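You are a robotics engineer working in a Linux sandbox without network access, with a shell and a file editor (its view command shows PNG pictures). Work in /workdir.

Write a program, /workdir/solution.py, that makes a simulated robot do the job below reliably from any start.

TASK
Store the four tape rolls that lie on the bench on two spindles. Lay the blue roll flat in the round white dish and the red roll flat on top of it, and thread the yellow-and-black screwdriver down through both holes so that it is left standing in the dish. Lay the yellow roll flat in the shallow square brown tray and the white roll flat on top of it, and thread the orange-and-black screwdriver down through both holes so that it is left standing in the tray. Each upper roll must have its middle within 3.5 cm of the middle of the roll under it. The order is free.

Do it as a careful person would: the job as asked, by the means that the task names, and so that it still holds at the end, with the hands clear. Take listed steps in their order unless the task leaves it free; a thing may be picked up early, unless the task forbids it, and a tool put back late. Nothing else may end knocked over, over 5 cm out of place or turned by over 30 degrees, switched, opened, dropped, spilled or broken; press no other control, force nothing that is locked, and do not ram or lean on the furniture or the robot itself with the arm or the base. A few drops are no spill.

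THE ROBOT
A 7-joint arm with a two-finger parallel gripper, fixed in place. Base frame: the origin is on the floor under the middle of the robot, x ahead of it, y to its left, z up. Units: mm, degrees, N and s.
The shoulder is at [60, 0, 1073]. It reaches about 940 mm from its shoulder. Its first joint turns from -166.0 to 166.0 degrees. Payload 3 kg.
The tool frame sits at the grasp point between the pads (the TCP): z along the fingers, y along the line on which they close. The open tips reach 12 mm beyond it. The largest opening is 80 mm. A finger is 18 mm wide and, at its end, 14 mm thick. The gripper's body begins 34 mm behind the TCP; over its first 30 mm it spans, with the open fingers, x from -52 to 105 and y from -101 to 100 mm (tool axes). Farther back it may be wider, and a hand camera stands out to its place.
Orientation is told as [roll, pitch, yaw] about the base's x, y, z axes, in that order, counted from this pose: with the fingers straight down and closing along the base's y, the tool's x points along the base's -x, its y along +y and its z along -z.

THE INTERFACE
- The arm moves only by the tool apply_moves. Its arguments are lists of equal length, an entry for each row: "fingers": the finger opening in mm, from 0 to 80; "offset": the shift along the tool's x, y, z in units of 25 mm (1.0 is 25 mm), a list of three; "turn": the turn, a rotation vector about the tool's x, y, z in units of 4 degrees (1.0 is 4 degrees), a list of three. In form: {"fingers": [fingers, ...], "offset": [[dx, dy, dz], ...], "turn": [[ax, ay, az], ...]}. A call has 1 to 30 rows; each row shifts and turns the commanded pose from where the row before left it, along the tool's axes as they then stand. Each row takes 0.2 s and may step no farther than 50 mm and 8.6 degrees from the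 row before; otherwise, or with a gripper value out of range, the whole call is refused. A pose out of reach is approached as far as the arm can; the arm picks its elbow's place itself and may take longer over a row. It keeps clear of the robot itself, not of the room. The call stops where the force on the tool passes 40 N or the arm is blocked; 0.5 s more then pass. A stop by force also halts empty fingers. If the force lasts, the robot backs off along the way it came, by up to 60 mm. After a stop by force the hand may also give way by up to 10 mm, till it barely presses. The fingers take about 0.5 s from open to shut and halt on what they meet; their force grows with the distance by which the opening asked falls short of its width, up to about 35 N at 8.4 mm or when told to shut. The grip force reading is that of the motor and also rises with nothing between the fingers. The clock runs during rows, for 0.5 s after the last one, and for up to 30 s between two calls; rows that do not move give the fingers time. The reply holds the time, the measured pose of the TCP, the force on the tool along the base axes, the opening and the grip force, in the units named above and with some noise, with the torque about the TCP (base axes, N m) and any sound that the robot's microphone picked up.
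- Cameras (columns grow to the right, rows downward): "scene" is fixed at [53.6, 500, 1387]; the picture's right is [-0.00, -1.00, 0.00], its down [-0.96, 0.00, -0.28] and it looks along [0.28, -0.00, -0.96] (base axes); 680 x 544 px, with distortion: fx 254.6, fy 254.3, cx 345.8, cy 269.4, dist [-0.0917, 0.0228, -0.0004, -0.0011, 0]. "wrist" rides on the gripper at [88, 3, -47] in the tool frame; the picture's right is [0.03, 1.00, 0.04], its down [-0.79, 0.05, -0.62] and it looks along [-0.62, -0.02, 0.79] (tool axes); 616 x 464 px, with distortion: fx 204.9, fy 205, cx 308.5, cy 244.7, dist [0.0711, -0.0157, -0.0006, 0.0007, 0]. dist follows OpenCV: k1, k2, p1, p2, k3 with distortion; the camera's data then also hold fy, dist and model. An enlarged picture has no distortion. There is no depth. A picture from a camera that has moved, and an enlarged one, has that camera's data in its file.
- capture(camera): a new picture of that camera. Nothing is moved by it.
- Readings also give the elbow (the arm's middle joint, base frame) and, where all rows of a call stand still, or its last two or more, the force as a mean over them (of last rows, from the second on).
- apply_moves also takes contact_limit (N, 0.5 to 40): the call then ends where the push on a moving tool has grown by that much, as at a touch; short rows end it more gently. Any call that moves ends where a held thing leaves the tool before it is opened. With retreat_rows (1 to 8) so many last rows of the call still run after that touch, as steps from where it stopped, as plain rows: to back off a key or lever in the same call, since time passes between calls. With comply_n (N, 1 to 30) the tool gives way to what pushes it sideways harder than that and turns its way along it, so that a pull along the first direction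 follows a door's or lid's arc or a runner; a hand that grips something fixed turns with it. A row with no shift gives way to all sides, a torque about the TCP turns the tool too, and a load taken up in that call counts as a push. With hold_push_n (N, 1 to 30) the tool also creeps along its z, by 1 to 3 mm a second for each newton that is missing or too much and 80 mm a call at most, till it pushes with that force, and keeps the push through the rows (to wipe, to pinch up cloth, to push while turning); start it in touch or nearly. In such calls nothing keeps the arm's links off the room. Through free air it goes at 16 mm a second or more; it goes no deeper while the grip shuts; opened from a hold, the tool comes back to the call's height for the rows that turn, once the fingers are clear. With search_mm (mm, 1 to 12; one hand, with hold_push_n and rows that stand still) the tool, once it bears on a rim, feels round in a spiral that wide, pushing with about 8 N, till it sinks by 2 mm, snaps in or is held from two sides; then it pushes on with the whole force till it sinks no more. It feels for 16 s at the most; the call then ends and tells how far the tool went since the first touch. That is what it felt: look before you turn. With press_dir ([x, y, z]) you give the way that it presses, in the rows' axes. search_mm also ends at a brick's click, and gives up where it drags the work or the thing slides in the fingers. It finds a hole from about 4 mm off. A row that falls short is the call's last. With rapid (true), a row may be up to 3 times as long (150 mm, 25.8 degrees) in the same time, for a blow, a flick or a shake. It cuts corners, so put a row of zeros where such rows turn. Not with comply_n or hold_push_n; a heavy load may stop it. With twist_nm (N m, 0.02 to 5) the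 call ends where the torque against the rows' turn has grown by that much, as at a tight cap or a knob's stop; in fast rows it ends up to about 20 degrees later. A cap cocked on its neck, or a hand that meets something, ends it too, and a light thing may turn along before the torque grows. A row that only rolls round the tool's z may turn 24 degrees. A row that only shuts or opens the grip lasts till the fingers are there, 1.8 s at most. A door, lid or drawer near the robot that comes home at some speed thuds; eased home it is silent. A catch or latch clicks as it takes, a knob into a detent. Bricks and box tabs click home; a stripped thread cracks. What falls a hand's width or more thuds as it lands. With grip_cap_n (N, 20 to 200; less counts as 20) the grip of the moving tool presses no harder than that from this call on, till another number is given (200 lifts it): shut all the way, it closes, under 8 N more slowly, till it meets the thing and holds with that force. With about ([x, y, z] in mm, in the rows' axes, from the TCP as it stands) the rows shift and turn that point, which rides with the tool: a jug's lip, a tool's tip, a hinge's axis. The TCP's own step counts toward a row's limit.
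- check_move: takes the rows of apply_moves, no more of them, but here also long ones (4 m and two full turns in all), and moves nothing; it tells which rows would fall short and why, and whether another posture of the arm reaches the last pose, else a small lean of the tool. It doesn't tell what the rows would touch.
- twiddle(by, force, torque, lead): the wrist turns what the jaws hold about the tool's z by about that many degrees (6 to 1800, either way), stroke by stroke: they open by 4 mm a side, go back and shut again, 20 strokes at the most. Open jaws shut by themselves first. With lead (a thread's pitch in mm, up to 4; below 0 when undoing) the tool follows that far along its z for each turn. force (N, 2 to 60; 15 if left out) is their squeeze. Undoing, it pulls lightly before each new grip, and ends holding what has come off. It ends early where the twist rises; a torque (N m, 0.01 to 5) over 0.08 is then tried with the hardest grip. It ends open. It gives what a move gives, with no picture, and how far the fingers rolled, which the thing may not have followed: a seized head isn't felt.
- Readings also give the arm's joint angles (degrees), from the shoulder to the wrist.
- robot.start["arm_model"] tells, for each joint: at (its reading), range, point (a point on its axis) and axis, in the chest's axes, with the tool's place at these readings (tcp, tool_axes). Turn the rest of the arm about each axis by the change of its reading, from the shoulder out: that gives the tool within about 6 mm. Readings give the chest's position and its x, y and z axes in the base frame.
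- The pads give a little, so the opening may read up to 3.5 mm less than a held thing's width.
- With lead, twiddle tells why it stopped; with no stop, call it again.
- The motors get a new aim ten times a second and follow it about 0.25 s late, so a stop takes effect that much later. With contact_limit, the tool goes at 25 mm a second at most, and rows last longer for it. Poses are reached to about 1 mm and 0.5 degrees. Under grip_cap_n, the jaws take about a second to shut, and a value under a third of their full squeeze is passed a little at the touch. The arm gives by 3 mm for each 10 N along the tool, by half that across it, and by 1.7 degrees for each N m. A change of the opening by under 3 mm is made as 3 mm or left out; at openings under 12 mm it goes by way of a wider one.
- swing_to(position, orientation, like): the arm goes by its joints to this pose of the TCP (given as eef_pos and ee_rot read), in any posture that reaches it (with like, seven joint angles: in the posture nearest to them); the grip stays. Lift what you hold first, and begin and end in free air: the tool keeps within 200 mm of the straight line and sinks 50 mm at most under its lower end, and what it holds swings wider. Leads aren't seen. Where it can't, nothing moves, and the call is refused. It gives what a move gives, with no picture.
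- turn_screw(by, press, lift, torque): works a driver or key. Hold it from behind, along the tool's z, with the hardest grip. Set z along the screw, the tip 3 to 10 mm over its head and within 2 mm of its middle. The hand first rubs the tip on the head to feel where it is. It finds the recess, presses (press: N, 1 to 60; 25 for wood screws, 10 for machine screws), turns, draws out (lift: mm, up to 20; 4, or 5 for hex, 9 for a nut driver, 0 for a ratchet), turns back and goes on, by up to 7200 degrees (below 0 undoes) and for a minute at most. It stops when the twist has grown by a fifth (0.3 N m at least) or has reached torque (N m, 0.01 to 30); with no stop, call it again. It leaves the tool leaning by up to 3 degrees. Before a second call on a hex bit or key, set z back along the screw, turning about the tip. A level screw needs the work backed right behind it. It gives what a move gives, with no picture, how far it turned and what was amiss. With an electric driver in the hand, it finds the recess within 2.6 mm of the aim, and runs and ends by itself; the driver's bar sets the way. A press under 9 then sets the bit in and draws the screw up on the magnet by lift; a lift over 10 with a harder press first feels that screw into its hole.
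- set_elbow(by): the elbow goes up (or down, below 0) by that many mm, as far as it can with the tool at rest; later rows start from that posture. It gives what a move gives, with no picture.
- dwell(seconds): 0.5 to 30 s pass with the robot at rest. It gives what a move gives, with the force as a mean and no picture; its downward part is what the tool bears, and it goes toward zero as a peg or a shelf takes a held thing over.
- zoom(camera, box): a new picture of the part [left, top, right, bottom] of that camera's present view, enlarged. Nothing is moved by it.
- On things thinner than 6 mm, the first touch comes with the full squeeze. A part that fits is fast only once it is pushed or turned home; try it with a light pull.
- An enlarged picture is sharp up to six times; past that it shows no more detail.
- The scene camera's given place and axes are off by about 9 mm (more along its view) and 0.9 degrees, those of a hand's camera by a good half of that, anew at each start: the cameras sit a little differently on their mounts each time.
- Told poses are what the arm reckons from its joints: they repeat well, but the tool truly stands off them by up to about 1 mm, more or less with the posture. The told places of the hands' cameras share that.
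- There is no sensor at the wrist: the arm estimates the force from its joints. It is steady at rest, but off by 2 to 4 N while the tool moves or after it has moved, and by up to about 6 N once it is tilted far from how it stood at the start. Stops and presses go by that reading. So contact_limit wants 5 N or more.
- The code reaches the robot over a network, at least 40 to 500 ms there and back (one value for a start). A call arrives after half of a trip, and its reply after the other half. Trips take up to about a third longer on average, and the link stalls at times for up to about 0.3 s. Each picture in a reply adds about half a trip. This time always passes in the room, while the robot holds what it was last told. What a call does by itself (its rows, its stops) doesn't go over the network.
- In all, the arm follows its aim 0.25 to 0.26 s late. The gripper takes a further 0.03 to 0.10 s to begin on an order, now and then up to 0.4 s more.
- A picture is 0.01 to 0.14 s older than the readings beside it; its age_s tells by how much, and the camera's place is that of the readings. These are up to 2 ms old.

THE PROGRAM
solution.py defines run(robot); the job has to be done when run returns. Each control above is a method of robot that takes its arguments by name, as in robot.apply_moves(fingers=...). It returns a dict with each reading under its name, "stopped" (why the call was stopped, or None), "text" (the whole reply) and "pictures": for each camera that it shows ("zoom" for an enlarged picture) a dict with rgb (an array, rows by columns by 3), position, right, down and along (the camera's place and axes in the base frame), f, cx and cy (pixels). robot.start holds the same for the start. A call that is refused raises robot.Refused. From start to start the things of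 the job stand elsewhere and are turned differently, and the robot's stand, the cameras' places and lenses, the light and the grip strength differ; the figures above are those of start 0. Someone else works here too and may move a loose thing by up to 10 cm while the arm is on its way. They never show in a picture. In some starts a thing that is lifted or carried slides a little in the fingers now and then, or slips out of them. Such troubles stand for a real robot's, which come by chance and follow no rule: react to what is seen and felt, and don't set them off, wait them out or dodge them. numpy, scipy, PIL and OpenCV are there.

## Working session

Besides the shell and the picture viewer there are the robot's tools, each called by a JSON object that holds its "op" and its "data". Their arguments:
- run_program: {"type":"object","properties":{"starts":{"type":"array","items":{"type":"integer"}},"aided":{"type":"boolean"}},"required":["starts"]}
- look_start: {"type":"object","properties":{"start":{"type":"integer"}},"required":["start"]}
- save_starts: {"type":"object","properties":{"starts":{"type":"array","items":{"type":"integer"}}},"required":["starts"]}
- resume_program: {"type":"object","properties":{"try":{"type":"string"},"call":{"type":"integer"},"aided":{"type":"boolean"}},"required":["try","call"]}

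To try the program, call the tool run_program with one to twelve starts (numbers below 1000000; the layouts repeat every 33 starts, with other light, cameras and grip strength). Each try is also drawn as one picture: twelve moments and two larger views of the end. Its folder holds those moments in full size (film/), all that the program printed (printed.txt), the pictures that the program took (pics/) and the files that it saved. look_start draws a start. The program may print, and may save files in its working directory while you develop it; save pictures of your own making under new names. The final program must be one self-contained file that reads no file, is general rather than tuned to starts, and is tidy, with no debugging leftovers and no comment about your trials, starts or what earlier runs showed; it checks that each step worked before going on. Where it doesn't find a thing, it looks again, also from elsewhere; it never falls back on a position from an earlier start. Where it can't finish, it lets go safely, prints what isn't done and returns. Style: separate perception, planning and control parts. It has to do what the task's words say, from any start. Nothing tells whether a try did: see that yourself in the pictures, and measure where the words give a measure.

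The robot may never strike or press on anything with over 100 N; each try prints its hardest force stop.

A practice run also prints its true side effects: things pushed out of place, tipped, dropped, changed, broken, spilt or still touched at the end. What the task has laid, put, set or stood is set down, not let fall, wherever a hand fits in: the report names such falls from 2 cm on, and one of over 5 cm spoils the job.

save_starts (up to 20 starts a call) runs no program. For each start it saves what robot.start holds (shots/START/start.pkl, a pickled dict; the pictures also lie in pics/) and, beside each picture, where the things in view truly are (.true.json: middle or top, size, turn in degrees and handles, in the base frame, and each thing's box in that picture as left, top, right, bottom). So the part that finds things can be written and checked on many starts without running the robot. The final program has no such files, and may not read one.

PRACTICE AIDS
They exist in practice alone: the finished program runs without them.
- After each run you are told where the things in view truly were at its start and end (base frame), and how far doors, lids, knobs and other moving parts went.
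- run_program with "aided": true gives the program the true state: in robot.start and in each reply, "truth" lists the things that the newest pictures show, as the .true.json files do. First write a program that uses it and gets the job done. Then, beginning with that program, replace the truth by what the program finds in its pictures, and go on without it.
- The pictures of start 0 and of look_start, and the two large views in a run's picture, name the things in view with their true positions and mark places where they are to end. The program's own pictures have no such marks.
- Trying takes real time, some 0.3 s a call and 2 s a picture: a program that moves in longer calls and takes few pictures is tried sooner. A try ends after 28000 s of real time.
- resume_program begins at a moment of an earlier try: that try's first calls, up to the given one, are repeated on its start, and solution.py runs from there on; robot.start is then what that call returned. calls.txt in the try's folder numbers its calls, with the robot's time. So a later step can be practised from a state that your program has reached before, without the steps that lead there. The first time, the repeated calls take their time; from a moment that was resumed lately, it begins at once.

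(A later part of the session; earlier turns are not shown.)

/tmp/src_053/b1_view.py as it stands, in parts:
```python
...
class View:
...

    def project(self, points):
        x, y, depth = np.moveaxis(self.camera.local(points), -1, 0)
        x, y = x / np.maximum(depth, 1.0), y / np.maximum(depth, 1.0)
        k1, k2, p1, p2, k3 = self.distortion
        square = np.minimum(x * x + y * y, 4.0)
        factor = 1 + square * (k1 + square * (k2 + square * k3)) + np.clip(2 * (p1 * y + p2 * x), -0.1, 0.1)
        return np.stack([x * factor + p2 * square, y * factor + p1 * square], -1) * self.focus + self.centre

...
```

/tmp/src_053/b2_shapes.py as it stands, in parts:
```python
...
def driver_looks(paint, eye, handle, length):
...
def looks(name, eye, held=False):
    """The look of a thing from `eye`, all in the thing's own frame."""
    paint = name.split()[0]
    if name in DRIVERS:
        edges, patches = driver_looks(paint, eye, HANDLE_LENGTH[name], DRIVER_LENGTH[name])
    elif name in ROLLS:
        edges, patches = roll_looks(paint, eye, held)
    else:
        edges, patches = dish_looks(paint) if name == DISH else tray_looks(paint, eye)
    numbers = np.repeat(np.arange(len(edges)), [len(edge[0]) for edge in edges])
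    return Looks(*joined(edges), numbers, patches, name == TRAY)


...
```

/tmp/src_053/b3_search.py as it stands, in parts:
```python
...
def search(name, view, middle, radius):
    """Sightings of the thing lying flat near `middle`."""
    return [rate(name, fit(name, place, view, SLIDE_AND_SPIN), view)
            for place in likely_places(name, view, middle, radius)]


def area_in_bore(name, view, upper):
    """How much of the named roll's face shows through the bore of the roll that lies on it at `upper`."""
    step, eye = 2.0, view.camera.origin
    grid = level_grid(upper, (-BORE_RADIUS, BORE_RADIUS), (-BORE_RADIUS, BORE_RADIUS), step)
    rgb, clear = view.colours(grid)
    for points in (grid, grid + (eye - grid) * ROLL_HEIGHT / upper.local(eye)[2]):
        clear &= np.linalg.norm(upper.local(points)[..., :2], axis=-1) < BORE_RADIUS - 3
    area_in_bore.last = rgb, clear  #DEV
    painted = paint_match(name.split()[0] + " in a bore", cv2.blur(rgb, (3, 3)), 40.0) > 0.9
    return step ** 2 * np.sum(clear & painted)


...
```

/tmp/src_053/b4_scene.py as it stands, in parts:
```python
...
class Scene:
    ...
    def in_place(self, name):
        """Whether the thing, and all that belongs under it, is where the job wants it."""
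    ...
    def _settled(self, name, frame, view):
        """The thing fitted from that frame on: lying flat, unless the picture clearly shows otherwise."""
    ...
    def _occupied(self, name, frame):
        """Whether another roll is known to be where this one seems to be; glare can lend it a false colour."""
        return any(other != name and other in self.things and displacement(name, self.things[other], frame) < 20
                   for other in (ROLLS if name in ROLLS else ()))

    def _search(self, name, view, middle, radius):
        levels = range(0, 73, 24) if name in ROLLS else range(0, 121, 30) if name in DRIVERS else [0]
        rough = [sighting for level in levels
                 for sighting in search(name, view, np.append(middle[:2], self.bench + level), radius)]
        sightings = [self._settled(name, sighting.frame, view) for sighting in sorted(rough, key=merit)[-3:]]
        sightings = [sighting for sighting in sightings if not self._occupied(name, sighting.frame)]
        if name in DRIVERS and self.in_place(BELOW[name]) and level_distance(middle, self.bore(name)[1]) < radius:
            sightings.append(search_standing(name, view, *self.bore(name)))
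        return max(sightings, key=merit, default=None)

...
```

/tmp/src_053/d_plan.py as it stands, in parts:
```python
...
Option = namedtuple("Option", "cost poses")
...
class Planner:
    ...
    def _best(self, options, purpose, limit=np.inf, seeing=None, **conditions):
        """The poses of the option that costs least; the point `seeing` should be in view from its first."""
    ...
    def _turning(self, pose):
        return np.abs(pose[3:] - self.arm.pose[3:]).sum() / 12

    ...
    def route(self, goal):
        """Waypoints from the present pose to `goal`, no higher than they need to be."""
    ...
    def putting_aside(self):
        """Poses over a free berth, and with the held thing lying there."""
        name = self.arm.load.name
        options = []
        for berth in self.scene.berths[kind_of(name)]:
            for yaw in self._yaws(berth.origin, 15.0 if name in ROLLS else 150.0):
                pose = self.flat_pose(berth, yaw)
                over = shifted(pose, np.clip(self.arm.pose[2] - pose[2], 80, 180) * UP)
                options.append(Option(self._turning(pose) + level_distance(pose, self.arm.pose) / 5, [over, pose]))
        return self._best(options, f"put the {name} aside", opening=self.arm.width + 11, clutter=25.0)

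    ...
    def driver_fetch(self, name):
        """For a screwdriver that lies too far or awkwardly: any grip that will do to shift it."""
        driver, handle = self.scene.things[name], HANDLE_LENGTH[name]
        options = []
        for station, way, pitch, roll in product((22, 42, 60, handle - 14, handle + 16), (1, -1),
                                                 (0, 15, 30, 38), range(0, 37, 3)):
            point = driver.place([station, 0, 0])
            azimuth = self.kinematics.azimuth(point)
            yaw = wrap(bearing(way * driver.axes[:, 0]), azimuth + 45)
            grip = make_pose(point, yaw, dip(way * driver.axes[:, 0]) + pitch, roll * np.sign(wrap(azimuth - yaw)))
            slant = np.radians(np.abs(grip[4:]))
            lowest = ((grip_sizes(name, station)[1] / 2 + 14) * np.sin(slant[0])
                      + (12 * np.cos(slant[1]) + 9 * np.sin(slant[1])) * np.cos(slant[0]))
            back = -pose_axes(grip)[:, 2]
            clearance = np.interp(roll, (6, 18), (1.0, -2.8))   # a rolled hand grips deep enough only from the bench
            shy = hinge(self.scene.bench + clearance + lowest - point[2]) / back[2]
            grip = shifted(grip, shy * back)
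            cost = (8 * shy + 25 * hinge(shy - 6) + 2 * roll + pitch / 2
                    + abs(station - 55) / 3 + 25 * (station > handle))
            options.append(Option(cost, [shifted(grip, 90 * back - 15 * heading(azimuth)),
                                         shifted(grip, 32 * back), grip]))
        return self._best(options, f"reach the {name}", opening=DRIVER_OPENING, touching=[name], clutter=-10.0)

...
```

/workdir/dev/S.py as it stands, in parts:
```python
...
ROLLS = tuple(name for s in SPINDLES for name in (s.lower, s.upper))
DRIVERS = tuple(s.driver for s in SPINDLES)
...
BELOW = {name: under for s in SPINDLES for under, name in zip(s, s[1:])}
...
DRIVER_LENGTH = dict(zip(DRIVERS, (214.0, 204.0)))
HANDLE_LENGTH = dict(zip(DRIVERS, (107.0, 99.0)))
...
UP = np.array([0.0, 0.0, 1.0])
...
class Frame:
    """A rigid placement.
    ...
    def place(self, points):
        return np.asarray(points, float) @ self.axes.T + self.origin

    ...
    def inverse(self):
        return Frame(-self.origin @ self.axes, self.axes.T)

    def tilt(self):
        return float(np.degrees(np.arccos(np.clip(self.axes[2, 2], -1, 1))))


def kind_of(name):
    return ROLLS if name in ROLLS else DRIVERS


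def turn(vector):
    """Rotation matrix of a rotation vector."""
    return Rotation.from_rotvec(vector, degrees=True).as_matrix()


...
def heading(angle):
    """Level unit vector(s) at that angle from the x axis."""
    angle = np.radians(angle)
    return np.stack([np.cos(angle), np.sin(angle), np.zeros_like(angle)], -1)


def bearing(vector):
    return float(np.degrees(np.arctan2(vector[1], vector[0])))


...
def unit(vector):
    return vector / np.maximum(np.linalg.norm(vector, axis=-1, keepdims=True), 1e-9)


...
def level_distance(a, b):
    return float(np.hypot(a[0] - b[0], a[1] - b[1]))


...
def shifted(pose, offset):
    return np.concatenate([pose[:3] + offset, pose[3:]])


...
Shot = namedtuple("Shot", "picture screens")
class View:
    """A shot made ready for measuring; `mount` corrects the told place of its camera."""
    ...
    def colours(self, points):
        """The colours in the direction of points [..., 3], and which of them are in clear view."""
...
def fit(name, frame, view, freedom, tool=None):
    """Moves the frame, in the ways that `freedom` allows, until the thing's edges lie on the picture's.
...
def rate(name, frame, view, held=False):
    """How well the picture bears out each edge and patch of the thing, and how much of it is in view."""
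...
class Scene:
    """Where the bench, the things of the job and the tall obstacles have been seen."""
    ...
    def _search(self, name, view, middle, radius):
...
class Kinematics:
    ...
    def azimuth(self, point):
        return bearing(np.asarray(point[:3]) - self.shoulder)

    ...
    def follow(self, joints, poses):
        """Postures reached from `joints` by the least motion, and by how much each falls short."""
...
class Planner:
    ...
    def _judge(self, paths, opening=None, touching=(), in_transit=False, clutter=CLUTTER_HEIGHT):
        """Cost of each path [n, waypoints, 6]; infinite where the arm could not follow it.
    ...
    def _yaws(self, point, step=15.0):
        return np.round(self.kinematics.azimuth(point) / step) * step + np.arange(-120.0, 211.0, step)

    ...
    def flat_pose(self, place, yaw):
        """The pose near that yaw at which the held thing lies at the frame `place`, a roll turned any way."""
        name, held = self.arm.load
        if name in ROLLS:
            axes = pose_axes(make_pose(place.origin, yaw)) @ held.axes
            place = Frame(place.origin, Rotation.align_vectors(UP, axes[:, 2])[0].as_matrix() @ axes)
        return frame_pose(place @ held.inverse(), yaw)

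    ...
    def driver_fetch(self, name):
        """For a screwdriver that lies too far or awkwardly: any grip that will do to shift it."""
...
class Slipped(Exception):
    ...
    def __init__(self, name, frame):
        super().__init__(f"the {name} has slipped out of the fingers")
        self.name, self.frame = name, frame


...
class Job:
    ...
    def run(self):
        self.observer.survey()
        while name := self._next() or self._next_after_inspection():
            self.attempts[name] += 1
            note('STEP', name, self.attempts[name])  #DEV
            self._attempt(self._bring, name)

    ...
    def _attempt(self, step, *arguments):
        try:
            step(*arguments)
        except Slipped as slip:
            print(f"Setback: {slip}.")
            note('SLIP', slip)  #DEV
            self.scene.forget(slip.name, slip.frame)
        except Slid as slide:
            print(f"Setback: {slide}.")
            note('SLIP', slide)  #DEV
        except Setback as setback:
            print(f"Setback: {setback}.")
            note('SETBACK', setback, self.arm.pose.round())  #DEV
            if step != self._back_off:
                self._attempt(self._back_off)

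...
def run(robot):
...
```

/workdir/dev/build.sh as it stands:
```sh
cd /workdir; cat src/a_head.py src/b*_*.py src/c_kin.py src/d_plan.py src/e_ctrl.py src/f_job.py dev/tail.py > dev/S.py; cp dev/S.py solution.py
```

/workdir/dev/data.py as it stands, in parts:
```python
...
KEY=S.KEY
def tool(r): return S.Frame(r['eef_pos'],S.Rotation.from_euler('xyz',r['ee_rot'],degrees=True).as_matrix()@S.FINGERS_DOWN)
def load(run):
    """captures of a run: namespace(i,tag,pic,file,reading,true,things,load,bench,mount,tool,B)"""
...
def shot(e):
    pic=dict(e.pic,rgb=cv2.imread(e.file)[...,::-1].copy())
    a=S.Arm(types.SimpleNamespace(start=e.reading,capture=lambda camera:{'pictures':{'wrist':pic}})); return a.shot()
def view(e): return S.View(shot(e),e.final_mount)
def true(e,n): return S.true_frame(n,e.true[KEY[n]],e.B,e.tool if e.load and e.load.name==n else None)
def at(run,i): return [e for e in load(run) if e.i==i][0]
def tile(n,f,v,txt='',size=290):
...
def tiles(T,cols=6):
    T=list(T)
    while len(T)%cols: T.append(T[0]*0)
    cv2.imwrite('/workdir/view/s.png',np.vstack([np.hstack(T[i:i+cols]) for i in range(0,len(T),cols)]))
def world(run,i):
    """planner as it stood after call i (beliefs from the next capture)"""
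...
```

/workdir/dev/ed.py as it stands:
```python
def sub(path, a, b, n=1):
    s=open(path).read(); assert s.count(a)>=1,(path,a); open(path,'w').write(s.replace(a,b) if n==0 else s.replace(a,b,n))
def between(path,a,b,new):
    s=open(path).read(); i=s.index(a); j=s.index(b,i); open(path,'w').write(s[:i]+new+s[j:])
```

View /workdir/view/s.png

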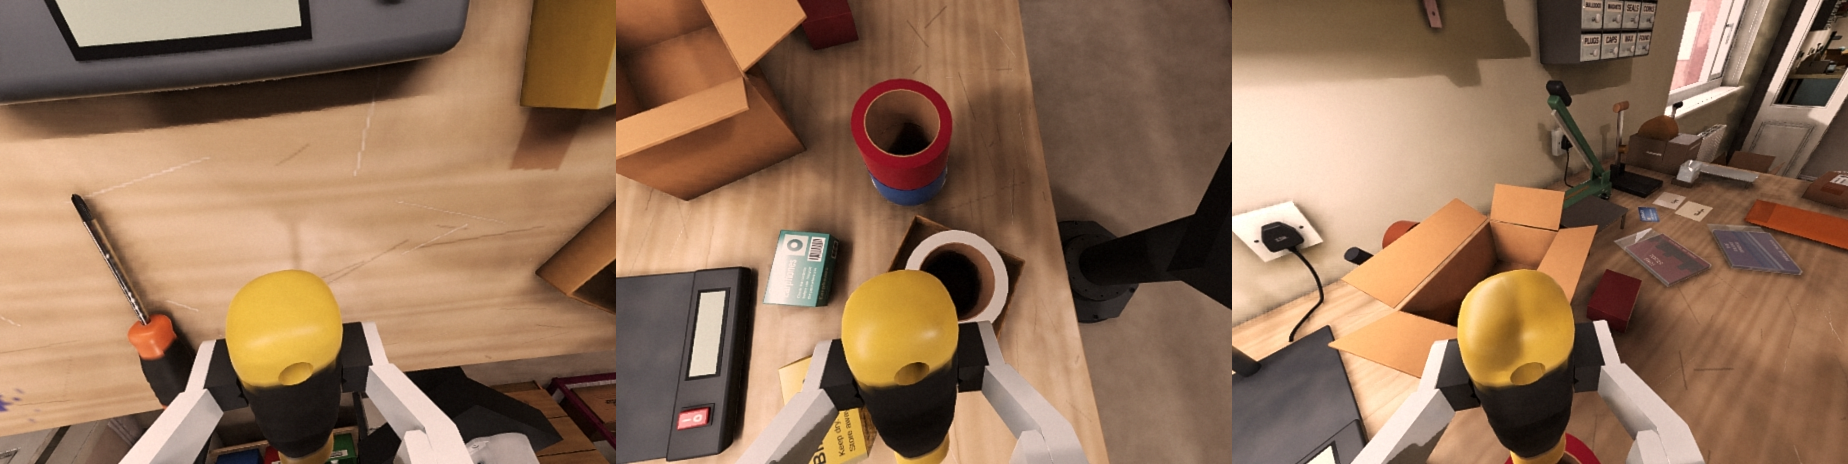

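```bash
cd /workdir && cat > dev/t_butt.py <<'E'
import data,S,cv2,numpy as np,glob,os,pickle
from multiprocessing import Pool
def one(run):
    out=[]
    try: E=[e for e in data.load(run) if e.load and e.load.name in S.DRIVERS and e.B and 'thread' in e.tag]
    except Exception as x: return out
    for e in E:
        n,h=e.load
        if data.KEY[n] not in e.true: continue
        try: t=e.tool.inverse()@data.true(e,n)
        except Exception: continue
        sh=data.shot(e); v=S.View(S.Shot(sh.picture,sh.screens[:1]),e.final_mount)
        s=S.rate(n,S.fit(n,e.tool@h,v,S.SHIFT,e.tool),v,held=True); ed,ps,sur=S.rate.last
        butt=e.tool.place(h.origin); sunk=np.cross(S.unit(butt-v.camera.origin),s.frame.origin-butt)@e.tool.axes[:,1]
        tip=np.linalg.norm(t.place([210,0,0])-h.place([210,0,0]))
        out.append((run[5:],e.i,n[:1],tip,s.score,ed,*ps,sur,sunk,e.file))
    return out
if __name__=='__main__':
    R=sum(Pool(6).map(one,[os.path.dirname(p) for p in sorted(glob.glob('runs/0[1-5]*/tall.npy')) if int(p[5:8])>=17]),[])
    pickle.dump(R,open('/tmp/butt.pkl','wb')); print(len(R))
    for r in sorted(R,key=lambda r:r[4]):
        if r[4]<.25 or r[3]>13 or abs(r[-2])>2: print(*r[:3],*np.round(r[3:-1],2))
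E
nproc; time dev/py dev/t_butt.py
```

```text
2
500
021_start7 183 o 21.64 0.0 0.35 0.02 0.01 0.69 172.18 -9.22
021_start7 199 o 19.7 0.0 0.28 0.02 0.03 0.58 172.46 -10.18
021_start7 167 o 14.85 0.0 0.35 0.02 0.14 0.27 194.98 -8.81
018_start20 153 o 107.79 0.0 0.42 0.19 0.01 0.67 153.18 -3.99
024_start63 122 y 3.97 0.05 0.68 0.99 0.56 0.05 151.9 -1.6
054_start243 123 y 1.46 0.09 0.8 0.96 0.7 0.07 125.88 0.41
054_start243 119 y 1.68 0.13 0.74 0.99 0.78 0.11 131.7 0.44
024_start63 147 y 3.46 0.16 0.66 0.99 0.67 0.19 153.66 -0.3
027_start71 140 o 0.61 0.16 0.71 0.99 0.76 0.16 105.46 -0.04
052_start108 195 o 0.69 0.2 0.7 0.97 0.76 0.22 153.43 -0.17
025_start41 169 o 6.37 0.2 0.6 0.98 0.91 0.24 165.05 0.22
052_start106 140 y 2.2 0.21 0.61 0.99 0.67 0.34 105.1 -0.07
052_start106 144 y 4.64 0.22 0.64 0.99 0.58 0.36 79.62 -0.05
038_start49 122 y 2.45 0.23 0.73 0.99 0.62 0.31 108.33 0.76
023_start38 139 o 4.5 0.23 0.74 0.99 0.54 0.35 175.46 0.41
025_start49 122 y 2.03 0.23 0.76 0.99 0.56 0.33 113.64 0.32
049_start230 16 o 32.49 0.24 0.72 0.99 0.71 0.29 154.94 -5.53
024_start41 160 o 3.72 0.24 0.62 0.98 0.84 0.31 175.68 -1.21
037_start82 154 y 2.96 0.24 0.7 0.99 0.58 0.39 120.81 -0.51
021_start27 137 y 268.82 0.35 0.74 0.99 0.63 0.56 91.16 0.01
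018_start22 148 o 19.42 0.42 0.67 0.99 0.77 0.67 156.72 0.39
018_start22 152 o 18.64 0.43 0.67 0.99 0.79 0.67 146.84 0.71
024_start74 152 y 23.24 0.44 0.77 0.99 0.69 0.67 127.57 0.07
018_start22 150 o 21.29 0.44 0.7 0.99 0.79 0.67 160.12 0.67
052_start109 149 y 17.49 0.46 0.67 0.99 0.88 0.67 122.19 -0.63
025_start74 184 o 25.21 0.46 0.77 0.89 0.78 0.69 107.59 0.51
052_start109 153 y 16.98 0.47 0.84 0.99 0.67 0.67 89.13 -0.73
026_start42 140 y 16.17 0.49 0.71 0.99 0.79 0.76 108.13 0.14
052_start109 151 y 15.97 0.5 0.75 0.99 0.85 0.67 132.69 -0.32
018_start30 122 y 550.31 0.51 0.69 0.99 0.78 0.87 104.95 0.07
049_start230 33 o 23.93 0.53 0.66 0.99 0.86 0.87 110.07 0.03
049_start230 37 o 24.99 0.54 0.76 0.99 0.84 0.75 152.37 0.27
026_start42 136 y 15.37 0.55 0.67 0.99 0.94 0.82 142.96 0.15
052_start108 148 y 16.4 0.55 0.68 0.99 0.94 0.79 131.74 -0.17
052_start108 146 y 17.06 0.55 0.69 0.99 0.94 0.79 142.51 0.07
049_start230 35 o 25.84 0.57 0.76 0.99 0.83 0.81 157.77 0.37
026_start51 128 y 319.72 0.57 0.71 0.99 0.76 0.99 160.7 0.01
018_start20 166 o 25.21 0.58 0.78 0.99 0.98 0.67 112.45 0.07
037_start45 192 y 328.45 0.59 0.8 0.99 0.97 0.67 117.58 0.77
024_start55 123 y 24.3 0.59 0.79 0.99 0.99 0.67 113.21 0.15
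037_start45 212 o 691.35 0.59 0.74 0.99 0.76 0.98 120.1 0.51
026_start45 122 y 325.64 0.6 0.84 0.99 0.94 0.67 118.08 0.02
024_start55 125 y 21.33 0.6 0.81 0.99 0.99 0.67 141.26 0.42
049_start230 14 o 25.43 0.63 0.78 0.99 0.87 0.86 157.61 -1.25
024_start55 127 y 21.58 0.63 0.85 0.99 0.99 0.67 100.8 0.11
050_start230 39 o 25.02 0.64 0.7 0.99 0.89 0.99 165.1 0.36
025_start74 188 o 24.27 0.64 0.71 0.99 0.9 0.98 86.4 0.31
050_start230 35 o 24.53 0.64 0.74 0.99 1.0 0.83 139.37 -0.04
024_start74 150 y 25.68 0.65 0.8 0.99 0.78 0.96 83.48 0.33
024_start74 146 y 23.76 0.65 0.76 0.99 0.84 0.96 100.63 0.18
026_start42 138 y 16.85 0.65 0.75 0.99 0.88 0.94 140.95 0.23
050_start230 37 o 24.66 0.67 0.81 0.99 0.88 0.87 197.89 0.28
049_start230 12 o 24.04 0.68 0.78 0.99 0.95 0.89 125.39 -1.21
025_start74 186 o 24.12 0.71 0.78 0.99 0.9 0.99 134.96 0.66
real	0m6.591s
user	0m11.824s
sys	0m0.642s
```

```bash
cd /workdir && cat dev/ed.py; cat > /tmp/a.py <<'E'
import data,S,cv2,numpy as np
p,e=data.world('runs/054_start243',122)
print(p.arm.pose,p.arm.joints,p.arm.load)
n=p.arm.load.name
for berth in p.scene.berths[S.DRIVERS]:
    for yaw in p._yaws(berth.origin,150.):
        pose=p.flat_pose(berth,yaw)
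        for h in (180,80):
            over=S.shifted(pose,h*S.UP)
            j=p.arm.joints[None]
            for q in np.linspace(p.arm.pose,over,20): j,sh=p.kinematics.follow(j,q[None])
            for q in np.linspace(over,pose,6): j,sh2=p.kinematics.follow(j,q[None])
            print(pose.round(),h,p._judge(np.array([[over,pose]]),p.arm.width+11,clutter=25.),p._judge(np.array([[over]]),p.arm.width+11,clutter=25.),j.round(),sh.round(1),sh2.round(1))
print({k:v.origin.round() for k,v in p.scene.things.items()})
E
dev/py /tmp/a.py
```

```text
def sub(path, a, b, n=1):
    s=open(path).read(); assert s.count(a)>=1,(path,a); open(path,'w').write(s.replace(a,b) if n==0 else s.replace(a,b,n))
def between(path,a,b,new):
    s=open(path).read(); i=s.index(a); j=s.index(b,i); open(path,'w').write(s[:i]+new+s[j:])
[ 651.5         395.         1146.1         179.69999093   -0.01045284   89.90054781] [  58.1   13.1  -18.4  112.2 -121.1   49.2  -41.7] Load(name='yellow screwdriver', frame=<S.Frame object at 0x7f12c8d12d50>)
[ 348.  765.  835. -142.    0.    6.] 180 [inf] [inf] [[  69.   99. -164.  174. -164.  147. -153.]] [845.8] [968.3]
[ 348.  765.  835. -142.    0.    6.] 80 [inf] [inf] [[  68.   99. -164.  174. -164.  148. -150.]] [951.7] [964.5]
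[ 348.  765.  835. -142.    0.    6.] 180 [inf] [inf] [[  69.   99. -164.  174. -164.  147. -153.]] [845.8] [968.3]
[ 348.  765.  835. -142.    0.    6.] 80 [inf] [inf] [[  68.   99. -164.  174. -164.  148. -150.]] [951.7] [964.5]
[348. 765. 835. 218.   0.   6.] 180 [inf] [inf] [[  64.   71.   13.   41.  -18.   64. -143.]] [96.2] [0.]
[348. 765. 835. 218.   0.   6.] 80 [88.81689972] [42.09669371] [[  62.   72.   20.   41.  -24.   65. -141.]] [0.1] [0.]
[162. 773. 835.  39.   0.   6.] 180 [inf] [inf] [[ 72.  68.  20.  47. -15.  71.  47.]] [398.9] [0.]
[162. 773. 835.  39.   0.   6.] 80 [inf] [47.82435895] [[ 86.  66. -10.  47.  14.  71.  38.]] [0.] [0.]
[162. 773. 835.  39.   0.   6.] 180 [inf] [inf] [[ 72.  68.  20.  47. -15.  71.  47.]] [398.9] [0.]
[162. 773. 835.  39.   0.   6.] 80 [inf] [47.82435895] [[ 86.  66. -10.  47.  14.  71.  38.]] [0.] [0.]
[162. 773. 835. 399.   0.   6.] 180 [inf] [inf] [[  88.   84.  -85.   39.  -92.  -33. -155.]] [389.3] [363.8]
[162. 773. 835. 399.   0.   6.] 80 [inf] [inf] [[  82.   90.  -88.   29.  -98.  -33. -139.]] [401.5] [358.7]
{'white dish': array([644., 393., 818.]), 'brown tray': array([506., 499., 818.]), 'orange screwdriver': array([134., 752., 834.]), 'blue roll': array([642., 396., 842.]), 'yellow roll': array([506., 499., 822.]), 'white roll': array([506., 498., 870.]), 'red roll': array([641., 395., 890.])}
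```

```bash
cd /workdir && for f in $(grep -l 'slipped out' runs/0[1-5]*/printed.txt | grep -v '052_\|037_\|038_'); do echo "$f: $(cat $f | sed 's/Setback: //; s/ has slipped out of the fingers/ SLIP/' | uniq -c | tr -s ' ' | tr '\n' '|' | cut -c1-210)"; done; ls -d runs/0{15,16,18,23,24,25,26,27,28,39,40,53}_* | wc -l
```

```text
runs/012_start5/printed.txt:  1 the red roll SLIP.| 6 the red roll is nowhere to be seen.| 1 Not in place: red roll, yellow screwdriver.|
runs/012_start6/printed.txt:  3 there is no clear way to grip the yellow roll.| 1 the white roll SLIP.| 7 the orange screwdriver is nowhere to be seen.| 1 Not in place: orange screwdriver.|
runs/015_start11/printed.txt:  1 the red roll SLIP.| 2 the orange screwdriver SLIP.| 1 Both spindles are complete.|
runs/015_start5/printed.txt:  2 the orange screwdriver SLIP.| 1 Both spindles are complete.|
runs/015_start6/printed.txt:  1 the blue roll SLIP.| 1 the yellow roll SLIP.| 1 Both spindles are complete.|
runs/016_start15/printed.txt:  1 the yellow roll SLIP.| 1 there is no clear way to reach the yellow screwdriver.| 1 the blue roll is no longer in its place.| 6 the yellow screwdriver is nowhere to be seen.| 1 Not in place: yellow screwdrive
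runs/016_start20/printed.txt:  1 the yellow roll SLIP.| 7 the yellow screwdriver is nowhere to be seen.| 1 Not in place: yellow screwdriver.|
runs/016_start21/printed.txt:  1 the red roll SLIP.| 1 Both spindles are complete.|
runs/018_start20/printed.txt:  1 the blue roll SLIP.| 1 the orange screwdriver has slid in the fingers.| 2 the orange screwdriver SLIP.| 1 the orange screwdriver is nowhere to be seen.| 6 the orange screwdriver does not stay where it is.| 1
runs/018_start22/printed.txt:  1 the orange screwdriver SLIP.| 1 Both spindles are complete.|
runs/018_start23/printed.txt:  1 the white roll SLIP.| 1 Both spindles are complete.|
runs/021_start7/printed.txt:  3 the orange screwdriver has slid in the fingers.| 1 the orange screwdriver SLIP.| 1 Both spindles are complete.|
runs/023_start33/printed.txt:  1 the orange screwdriver SLIP.| 1 Both spindles are complete.|
runs/024_start107/printed.txt:  1 the blue roll SLIP.| 1 the orange screwdriver SLIP.| 1 Both spindles are complete.|
runs/024_start74/printed.txt:  1 the yellow screwdriver SLIP.| 1 Both spindles are complete.|
runs/025_start74/printed.txt:  1 the orange screwdriver SLIP.| 1 Both spindles are complete.|
runs/026_start42/printed.txt:  1 the yellow screwdriver SLIP.| 1 Both spindles are complete.|
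runs/028_start200/printed.txt:  1 the yellow screwdriver SLIP.| 1 Both spindles are complete.|
runs/028_start204/printed.txt:  1 the orange screwdriver has missed the floor under the holes.| 1 the orange screwdriver SLIP.| 1 Both spindles are complete.|
runs/028_start205/printed.txt:  2 the yellow screwdriver SLIP.| 1 Both spindles are complete.|
runs/029_start204/printed.txt:  1 the red roll SLIP.| 1 Both spindles are complete.|
runs/039_start214/printed.txt:  1 the orange screwdriver SLIP.| 1 Both spindles are complete.|
runs/039_start215/printed.txt:  1 the yellow roll SLIP.| 1 Both spindles are complete.|
runs/039_start218/printed.txt:  1 the yellow screwdriver SLIP.| 1 the yellow screwdriver has slid in the fingers.| 1 the orange screwdriver SLIP.| 1 Both spindles are complete.|
runs/040_start230/printed.txt:  1 the red roll SLIP.| 1 the orange screwdriver SLIP.| 9 the orange screwdriver does not stay where it is.| 1 Not in place: orange screwdriver.|
runs/041_start230/printed.txt:  1 the yellow screwdriver SLIP.| 1 Both spindles are complete.|
runs/053_start236/printed.txt:  1 the orange screwdriver SLIP.| 1 Both spindles are complete.|
runs/053_start237/printed.txt:  1 the yellow screwdriver SLIP.| 1 Both spindles are complete.|
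runs/053_start246/printed.txt:  1 something is in the way of the blue roll.| 1 the white roll SLIP.| 1 Both spindles are complete.|
120
```

```bash
cd /workdir && cat > /tmp/e.py <<'E'
from ed import *
sub('src/b2_shapes.py','''        edges, patches = driver_looks(paint, eye, HANDLE_LENGTH[name], DRIVER_LENGTH[name])
''','''        edges, patches = driver_looks(paint, eye, HANDLE_LENGTH[name], DRIVER_LENGTH[name])
        if held:
            patches.pop()       # the handle hides its own collar
''')
between('src/d_plan.py','''        for berth in self.scene.berths[kind_of(name)]:
            for yaw in self._yaws(berth''','''        return self._best(options, f"put the''','''        for berth, nearer in product(self.scene.berths[kind_of(name)], (0, 30, 60)):
            place = Frame(-nearer * heading(self.kinematics.azimuth(berth.origin))) @ berth
            for yaw, height in product(self._yaws(place.origin, 15.0 if name in ROLLS else 150.0), (180, 120, 70)):
                pose = self.flat_pose(place, yaw)
                over = shifted(pose, np.clip(self.arm.pose[2] - pose[2], 70, height) * UP)
                cost = self._turning(pose) + level_distance(pose, self.arm.pose) / 5 + 4 * nearer + (180 - height) / 4
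                options.append(Option(cost, [over, pose]))
''')
E
dev/py /tmp/e.py; sh dev/build.sh; cat > /tmp/a.py <<'E'
import data,S,cv2,numpy as np
p,e=data.world('runs/054_start243',122)
o=p.putting_aside(); print(o.round()); print(p.route(o[0]).round())
E
dev/py /tmp/a.py; dev/py dev/t_butt.py | head -12; grep -n 'STEP\|SETBACK\|SLIP' runs/052_start108/dev.txt | head -30; grep -n 'seen yellow screw' runs/052_start108/dev.txt | tail -4
```

```text
 plan put the yellow screwdriver aside cost 214 ok 16/54 [348. 765. 835. 218.   0.   6.] cpu 1
[[348. 765. 955. 218.   0.   6.]
 [348. 765. 835. 218.   0.   6.]]
 plan travel cost 68 ok 53/81 [ 652.  395. 1146.  180.   -0.   90.] cpu 1
[[ 652.  395. 1146.  180.   -0.   90.]
 [ 348.  765. 1146.  199.    0.   48.]
 [ 348.  765.  955.  218.    0.    6.]]
500
021_start7 183 o 21.64 0.0 0.35 0.02 0.01 172.18 -9.22
021_start7 199 o 19.7 0.0 0.28 0.02 0.03 172.46 -10.18
018_start20 153 o 107.79 0.01 0.42 0.19 0.01 153.18 -3.99
021_start7 167 o 14.85 0.01 0.35 0.02 0.14 194.98 -8.81
021_start27 137 y 268.82 0.53 0.74 0.99 0.63 91.16 0.01
018_start22 148 o 19.42 0.55 0.67 0.99 0.77 156.72 0.39
049_start230 16 o 32.49 0.56 0.72 0.99 0.71 154.94 -5.53
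018_start22 152 o 18.64 0.57 0.67 0.99 0.79 146.84 0.71
018_start30 122 y 550.31 0.57 0.69 0.99 0.78 104.95 0.07
026_start51 128 y 319.72 0.58 0.71 0.99 0.76 160.7 0.01
049_start230 33 o 23.93 0.58 0.66 0.99 0.86 110.07 0.03
41:43 STEP blue roll 1
56:59 SLIP the blue roll has slipped out of the fingers
57:59 STEP blue roll 2
78:80 STEP yellow roll 1
94:95 SLIP the yellow roll has slipped out of the fingers
95:95 STEP yellow roll 2
98:97 STEP white roll 1
118:116 STEP red roll 1
134:132 STEP yellow screwdriver 1
159:152 SLIP the yellow screwdriver has slipped out of the fingers
160:152 STEP yellow screwdriver 2
165:154 SETBACK there is no clear way to reach the yellow screwdriver [ 387.  517. 1078.   30.    0.  -15.]
166:155 STEP yellow screwdriver 3
169:155 SETBACK there is no clear way to reach the yellow screwdriver [ 382.  508. 1127.   31.    0.  -15.]
170:156 STEP yellow screwdriver 4
176:159 SETBACK there is no clear way to reach the yellow screwdriver [ 352.  460. 1043.   57.   -0.   -0.]
177:160 STEP yellow screwdriver 5
183:163 SETBACK there is no clear way to reach the yellow screwdriver [ 352.  460. 1043.   58.   -0.    0.]
184:164 STEP yellow screwdriver 6
190:167 SETBACK there is no clear way to reach the yellow screwdriver [ 351.  460. 1043.   58.   -0.    0.]
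191:168 STEP yellow screwdriver 7
197:171 SETBACK there is no clear way to reach the yellow screwdriver [ 352.  460. 1044.   58.   -0.    0.]
198:172 STEP yellow screwdriver 8
204:175 SETBACK there is no clear way to reach the yellow screwdriver [ 352.  461. 1043.   58.   -0.    0.]
205:176 STEP yellow screwdriver 9
211:179 SETBACK there is no clear way to reach the yellow screwdriver [ 351.  460. 1042.   58.   -0.    0.]
212:180 STEP yellow screwdriver 10
218:183 SETBACK there is no clear way to reach the yellow screwdriver [ 351.  461. 1043.   58.   -0.    0.]
219:184 STEP orange screwdriver 1
240:204 SLIP the orange screwdriver has slipped out of the fingers
142:138  seen yellow screwdriver 0.80 0.57 [368. 697. 832.] err [ 0.4 -0.9 -1.5] tip [ 5.5 -6.3  3.7]
146:140  seen yellow screwdriver 0.70 1.00 [366. 699. 832.] err [-0.7  0.5 -1.5] tip [ 7.2 -7.6  3.7]
148:142  seen yellow screwdriver 0.79 1.00 [366. 699. 832.] err [-1.   0.2 -1.5] tip [ 6.5 -7.6  3.7]
162:154  seen yellow screwdriver 0.33 1.00 [582. 435. 832.] err [ 4.2 -2.8 -0.7] tip [ 17.5  14.6 -44.5]
```

```bash
cd /workdir; cat > /tmp/a.py <<'E'
import data,S,cv2,numpy as np
p,e=data.world('runs/052_start108',154)
e=data.at('runs/052_start108',154); e2=data.at('runs/052_start100',[x.i for x in data.load('runs/052_start100') if 'find' in x.tag][-1])
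print({k:(v.origin.round(),round(S.bearing(v.axes[:,0]))) for k,v in p.scene.things.items()}); print(e.true['sy'])
cv2.imwrite('view/s.png',np.hstack([cv2.imread(e.file),cv2.imread(e2.file)]))
try: p.driver_fetch(S.DRIVERS[0])
except Exception as x: print(x)
E
dev/py /tmp/a.py
```

```text
{'brown tray': (array([426., 451., 816.]), 104), 'orange screwdriver': (array([202., 795., 832.]), 163), 'white dish': (array([583., 365., 816.]), 0), 'blue roll': (array([583., 364., 840.]), -1), 'yellow roll': (array([426., 441., 819.]), 0), 'white roll': (array([426., 441., 867.]), 0), 'red roll': (array([582., 364., 888.]), 0), 'yellow screwdriver': (array([582., 435., 832.]), 128)}
{'name': 'flat screwdriver', 'centre': [506.0, 514.0, 846.0], 'size': [214.0, 34.0, 31.0], 'yaw': 135.0, 'tilt': 13, 'foot_top_z': [807.0, 884.0], 'handles': [[548.0, 473.0, 833.0]]}
 plan reach the yellow screwdriver cost inf ok 0/520 [568. 452. 831. 128.  -0.   2.] cpu 1
there is no clear way to reach the yellow screwdriver
```

View /workdir/view/s.png

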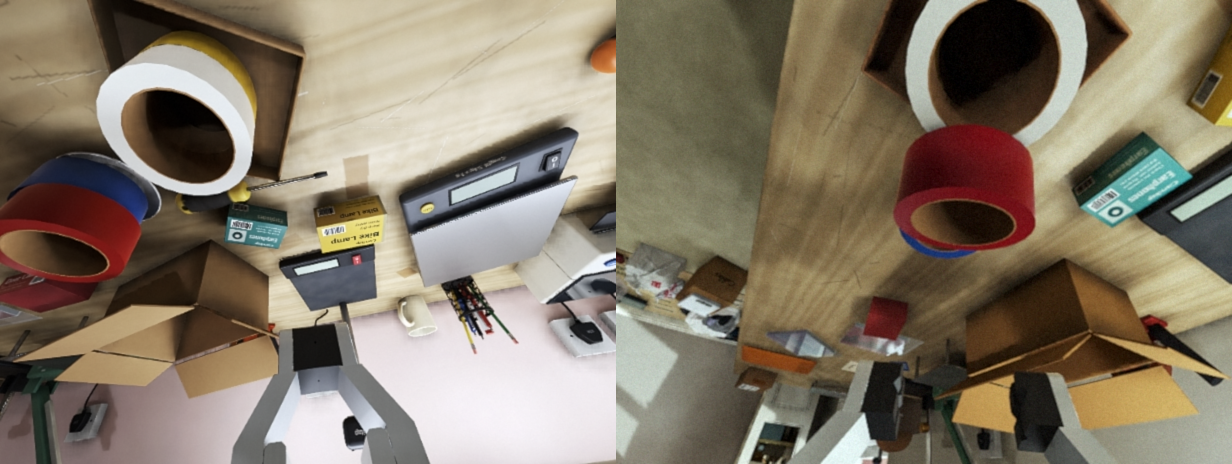

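```bash
cd /workdir && cat > /tmp/e.py <<'E'
from ed import *
sub('src/d_plan.py','(0, 15, 30, 38), range(0, 37, 3)):','(0, 15, 30, 38), range(-33, 37, 3)):')
sub('src/d_plan.py','clearance = np.interp(roll, (6, 18), (1.0, -2.8))   # a rolled hand grips deep enough only from the bench','clearance = np.interp(abs(roll), (6, 18), (1.0, -2.8))  # rolled, it grips deep enough only from the bench')
sub('src/d_plan.py','+ 2 * roll + pitch / 2','+ 2 * abs(roll) + pitch / 2')
E
dev/py /tmp/e.py; sh dev/build.sh; cat > /tmp/a.py <<'E'
import data,S,cv2,numpy as np,time
p,e=data.world('runs/052_start108',154)
n=S.DRIVERS[0]
for tr in (0,1):
  th=dict(p.scene.things)
  if tr: p.scene.things[n]=data.true(e,n)
  for rm in (None,'white roll','red roll','blue roll','yellow roll'):
    p.scene.things.pop(rm,None)
    try: p.driver_fetch(n)
    except Exception as x: print(x)
  p.scene.things=th
E
dev/py /tmp/a.py; cat > dev/t_tilt.py <<'E'
import data,S,cv2,numpy as np,time,sys
T=[]
for run,n in (('052_start100','red roll'),('051_start228','white roll'),('052_start102','white roll')):
  last=None
  for e in data.load('runs/'+run):
    x=e.true.get(data.KEY[n])
    if not x or not 8<x['tilt']<172 or (e.load and e.load.name==n): continue
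    v=data.view(e); c=np.array(x['centre'],float)
    if not v.colours(c[None,None])[1].all() or np.linalg.norm(v.camera.origin-c)>420 or (last is not None and min(np.linalg.norm(l-v.camera.origin) for l in last)<25): continue
    last=(last or [])+[v.camera.origin]
    sc=S.Scene([0,0,0],e.final_bench); sc.things={k:f for k,f in e.things.items() if k!=n}; t=time.time()
    b=sc._search(n,v,c,200.)
    if b: print(run,e.i,'%.2f %.2f'%(b.score,b.seen),(b.frame.place(24*S.UP)-c).round(),round(b.frame.tilt()),x['tilt'],'%.1fs'%(time.time()-t)); T.append(data.tile(n,b.frame,v,'%s %d'%(run[-3:],e.i)))
data.tiles(T[:18])
E
dev/py dev/t_tilt.py
```

```text
 plan reach the yellow screwdriver cost 1441 ok 2/960 [567. 459. 840. 128.  21.  32.] cpu 1
 plan reach the yellow screwdriver cost 470 ok 59/960 [524. 510. 836. 128.  12.  17.] cpu 2
 plan reach the yellow screwdriver cost 469 ok 74/960 [524. 510. 836. 128.  12.  17.] cpu 3
 plan reach the yellow screwdriver cost 469 ok 98/960 [524. 510. 836. 128.  12.  17.] cpu 4
 plan reach the yellow screwdriver cost 375 ok 215/960 [543. 482. 835. 128.  -9.  17.] cpu 4
 plan reach the yellow screwdriver cost 682 ok 6/960 [495. 525. 849. 136.  24.  18.] cpu 5
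 plan reach the yellow screwdriver cost 357 ok 109/960 [495. 525. 849. 136.  18.  18.] cpu 6
 plan reach the yellow screwdriver cost 357 ok 129/960 [495. 525. 849. 136.  18.  18.] cpu 7
 plan reach the yellow screwdriver cost 357 ok 183/960 [495. 525. 849. 136.  18.  18.] cpu 7
 plan reach the yellow screwdriver cost 346 ok 265/960 [539. 482. 836. 136. -12.   3.] cpu 8
052_start100 140 0.41 1.00 [ 36.  26. -40.] 11 20 0.4s
052_start100 142 0.30 0.80 [ -1. -56. -35.] 17 20 0.4s
052_start100 146 0.33 1.00 [ 11.   0. -15.] 11 20 0.4s
052_start100 149 0.33 1.00 [ 11.  -1. -17.] 14 20 0.4s
052_start100 155 0.28 0.66 [110. -20. -81.] 6 23 0.4s
052_start100 157 0.43 1.00 [ 19. -11. -24.] 8 20 0.4s
052_start100 178 0.20 1.00 [ 38. -13. -40.] 0 20 0.4s
052_start100 180 0.02 0.24 [-48. -23. -40.] 0 20 0.4s
052_start100 189 0.53 1.00 [-13.  -9.  16.] 12 18 0.3s
052_start100 193 0.64 1.00 [ 1.  1. -0.] 19 18 0.3s
051_start228 4 0.17 1.00 [-70.  11. -21.] 0 19 0.3s
051_start228 6 0.14 1.00 [-78.  13. -21.] 0 19 0.3s
051_start228 8 0.16 1.00 [  0. -28.  27.] 0 19 0.3s
051_start228 10 0.42 1.00 [ 4. -2.  3.] 0 19 0.3s
051_start228 18 0.33 1.00 [-16.  24. -18.] 11 19 0.3s
051_start228 24 0.44 1.00 [ 1. -1. -1.] 19 19 0.4s
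051_start228 27 0.14 1.00 [-76.  11. -21.] 0 19 0.3s
051_start228 29 0.07 1.00 [  7.  51. -21.] 0 19 0.3s
051_start228 31 0.30 1.00 [-2.  1. -3.] 18 19 0.3s
051_start228 35 0.31 0.30 [  34. -266.   27.] 0 19 0.3s
051_start228 37 0.14 1.00 [ 4. -5.  3.] 0 19 0.3s
051_start228 39 0.19 1.00 [ 15.  60. -45.] 0 19 0.3s
051_start228 43 0.31 0.30 [  33. -182.  -21.] 0 19 0.3s
051_start228 92 0.15 1.00 [-81.  55.  28.] 0 19 0.3s
051_start228 96 0.53 1.00 [ 0.  0. -1.] 19 19 0.3s
052_start102 129 0.35 1.00 [87. 77. -1.] 0 90 0.4s
052_start102 131 0.88 1.00 [88. 77. -1.] 0 90 0.4s
052_start102 180 0.57 1.00 [88. 76. -1.] 0 90 0.4s
052_start102 206 0.19 1.00 [-85.  97.  -1.] 0 90 0.4s
052_start102 208 0.42 1.00 [88. 77. -1.] 0 90 0.4s
052_start102 210 0.53 1.00 [88. 77. -1.] 0 90 0.4s
052_start102 212 0.66 1.00 [89. 77. -1.] 0 90 0.4s
052_start102 214 0.20 1.00 [ 7. 70. 39.] 0 90 0.3s
052_start102 216 0.77 1.00 [89. 78. -1.] 0 90 0.3s
052_start102 218 0.59 1.00 [88. 78. -1.] 0 90 0.3s
```

View /workdir/view/s.png

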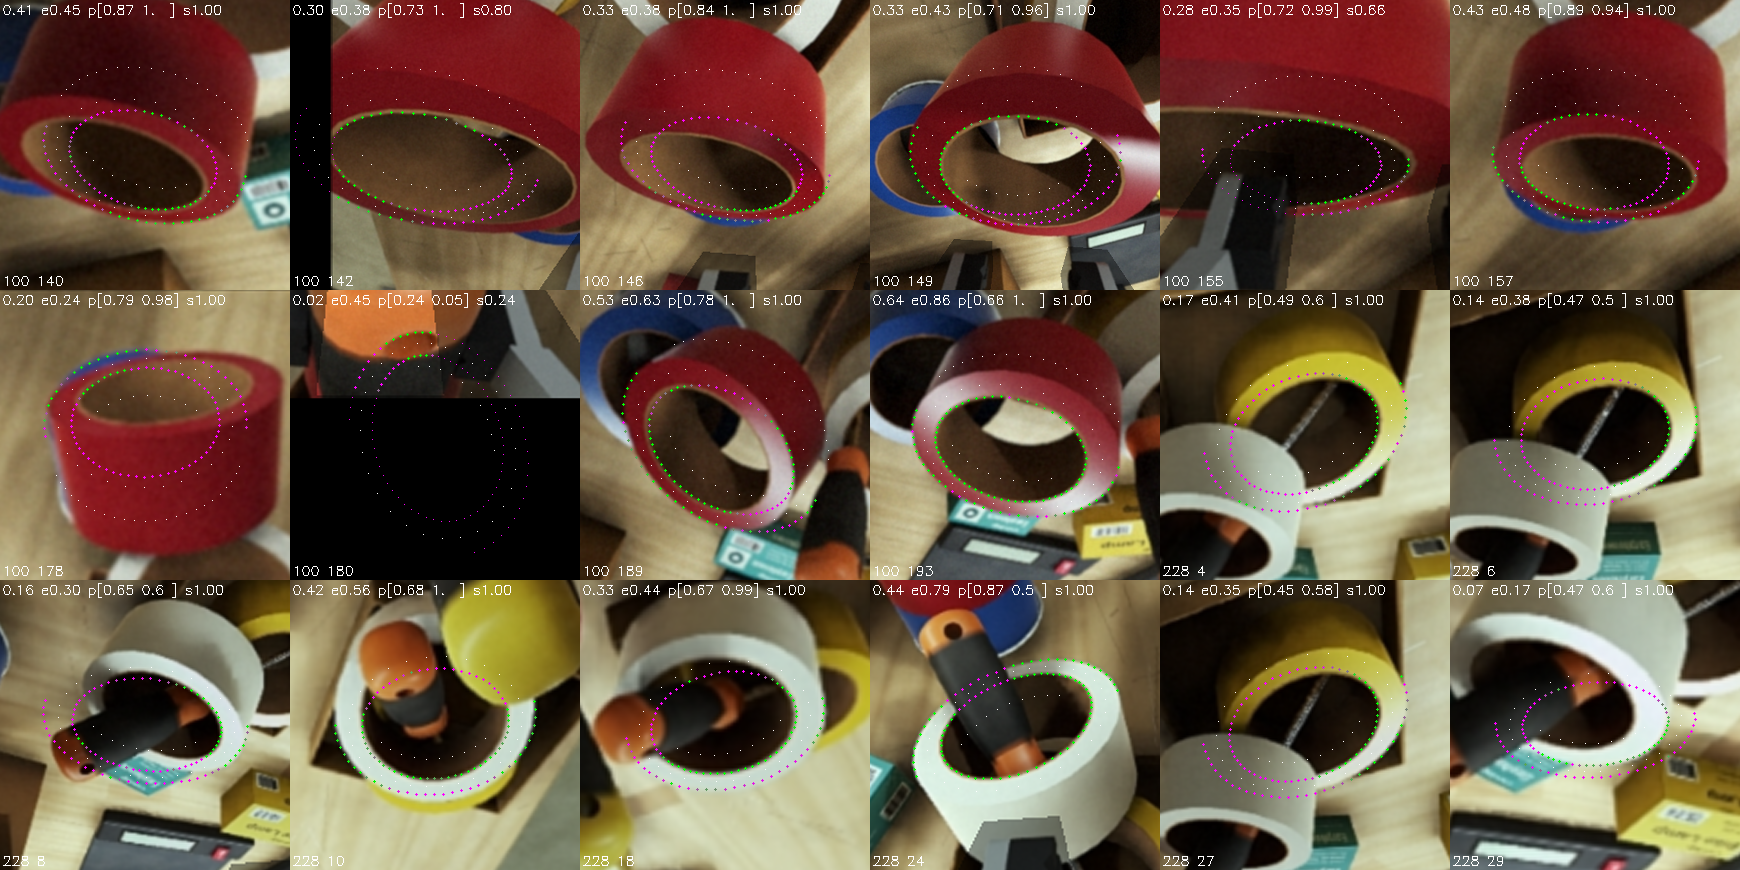

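```bash
cd /workdir && cat > /tmp/e.py <<'E'
from ed import *
sub('src/b1_view.py','''    def project(self, points):''','''    def within(self, frame):
        """The same view, for points that are given in another frame."""
        view = copy(self)
        view.camera = frame.inverse() @ self.camera
        return view

    def project(self, points):''')
sub('src/b3_search.py','''def area_in_bore(''','''def search_aslant(name, view, middle, radius):
    """Sightings of a roll that is propped up on one side."""
    slopes = [Frame(middle, turn(21 * heading(way))) for way in range(0, 360, 45)]
    return [sighting._replace(frame=slope @ sighting.frame)
            for slope in slopes for sighting in search(name, view.within(slope), 0 * UP, radius)]


def area_in_bore(''')
between('src/b4_scene.py','''    def _search(self''','''        if name in DRIVERS and self.in_place(BELOW''','''    def _sightings(self, method, name, view, middle, radius):
        """The best that a method of search finds at the heights at which the thing could be."""
        levels = range(0, 97, 24) if name in ROLLS else range(0, 121, 30) if name in DRIVERS else [0]
        rough = [sighting for level in levels
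                 for sighting in method(name, view, np.append(middle[:2], self.bench + level), radius)]
        sightings = [self._settled(name, sighting.frame, view) for sighting in sorted(rough, key=merit)[-3:]]
        return [sighting for sighting in sightings if not self._occupied(name, sighting.frame)]

    def _search(self, name, view, middle, radius):
        sightings = self._sightings(search, name, view, middle, radius)
        lay_flat = name in self.things and self.things[name].tilt() < 7
        if name in ROLLS and not lay_flat and max(map(merit, sightings), default=0) < 0.65:
            sightings += self._sightings(search_aslant, name, view, middle, min(radius, 120.0))
''')
E
dev/py /tmp/e.py; sh dev/build.sh; sed -i 's/data.tiles(T\[:18\])/data.tiles(T[:6]+T[10:16]+T[-10:-4])/' dev/t_tilt.py; dev/py dev/t_tilt.py
```

```text
052_start100 140 0.46 1.00 [-1.  2. -4.] 21 20 3.1s
052_start100 142 0.84 0.80 [ 0. -1.  0.] 21 20 3.3s
052_start100 146 0.75 1.00 [ 0. -0. -0.] 21 20 3.3s
052_start100 149 0.52 1.00 [ 10.   0. -13.] 16 20 3.2s
052_start100 155 0.32 0.68 [ 72.  -2. -55.] 16 23 3.2s
052_start100 157 0.56 1.00 [ 21.   2. -20.] 20 20 3.0s
052_start100 178 0.39 1.00 [ 38. -39. -39.] 18 20 3.2s
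052_start100 180 0.02 1.00 [ 232. -136.  -16.] 0 20 3.1s
052_start100 189 0.76 1.00 [-0. -1.  1.] 19 18 3.1s
052_start100 193 0.64 1.00 [ 1.  1. -0.] 19 18 2.9s
051_start228 4 0.41 1.00 [ 1.  0. -1.] 19 19 2.9s
051_start228 6 0.24 1.00 [-48.  54. -68.] 23 19 3.0s
051_start228 8 0.41 1.00 [-0. -1. -1.] 19 19 3.0s
051_start228 10 0.43 1.00 [ 4. -2.  3.] 0 19 3.1s
051_start228 18 0.44 1.00 [ 1. -1. -1.] 19 19 2.9s
051_start228 24 0.47 1.00 [ 0. -1. -0.] 19 19 3.0s
051_start228 27 0.25 1.00 [-54.  53. -64.] 25 19 2.9s
051_start228 29 0.32 1.00 [  7.  28. -21.] 23 19 2.9s
051_start228 31 0.30 1.00 [-2.  1. -3.] 18 19 3.0s
051_start228 35 0.14 0.57 [-71.  42. -41.] 0 19 2.7s
051_start228 37 0.38 1.00 [ 1. -0. -1.] 18 19 2.7s
051_start228 39 0.43 1.00 [-0. -0. -1.] 19 19 2.7s
051_start228 43 0.31 0.30 [  33. -182.  -21.] 0 19 2.5s
051_start228 92 0.29 1.00 [ 22.  31. -22.] 20 19 2.7s
051_start228 96 0.54 1.00 [ 0. -0. -1.] 19 19 2.7s
052_start102 129 0.35 1.00 [87. 77. -1.] 0 90 2.8s
052_start102 131 0.88 1.00 [88. 77. -1.] 0 90 0.4s
052_start102 180 0.57 1.00 [88. 76. -1.] 0 90 2.9s
052_start102 206 0.19 1.00 [-85.  97.  -1.] 0 90 2.7s
052_start102 208 0.42 1.00 [88. 77. -1.] 0 90 2.8s
052_start102 210 0.53 1.00 [88. 77. -1.] 0 90 2.9s
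052_start102 212 0.66 1.00 [89. 77. -1.] 0 90 0.4s
052_start102 214 0.20 1.00 [ 7. 70. 39.] 0 90 2.8s
052_start102 216 0.77 1.00 [89. 78. -1.] 0 90 0.4s
052_start102 218 0.61 1.00 [89. 78. -1.] 0 90 2.7s
```

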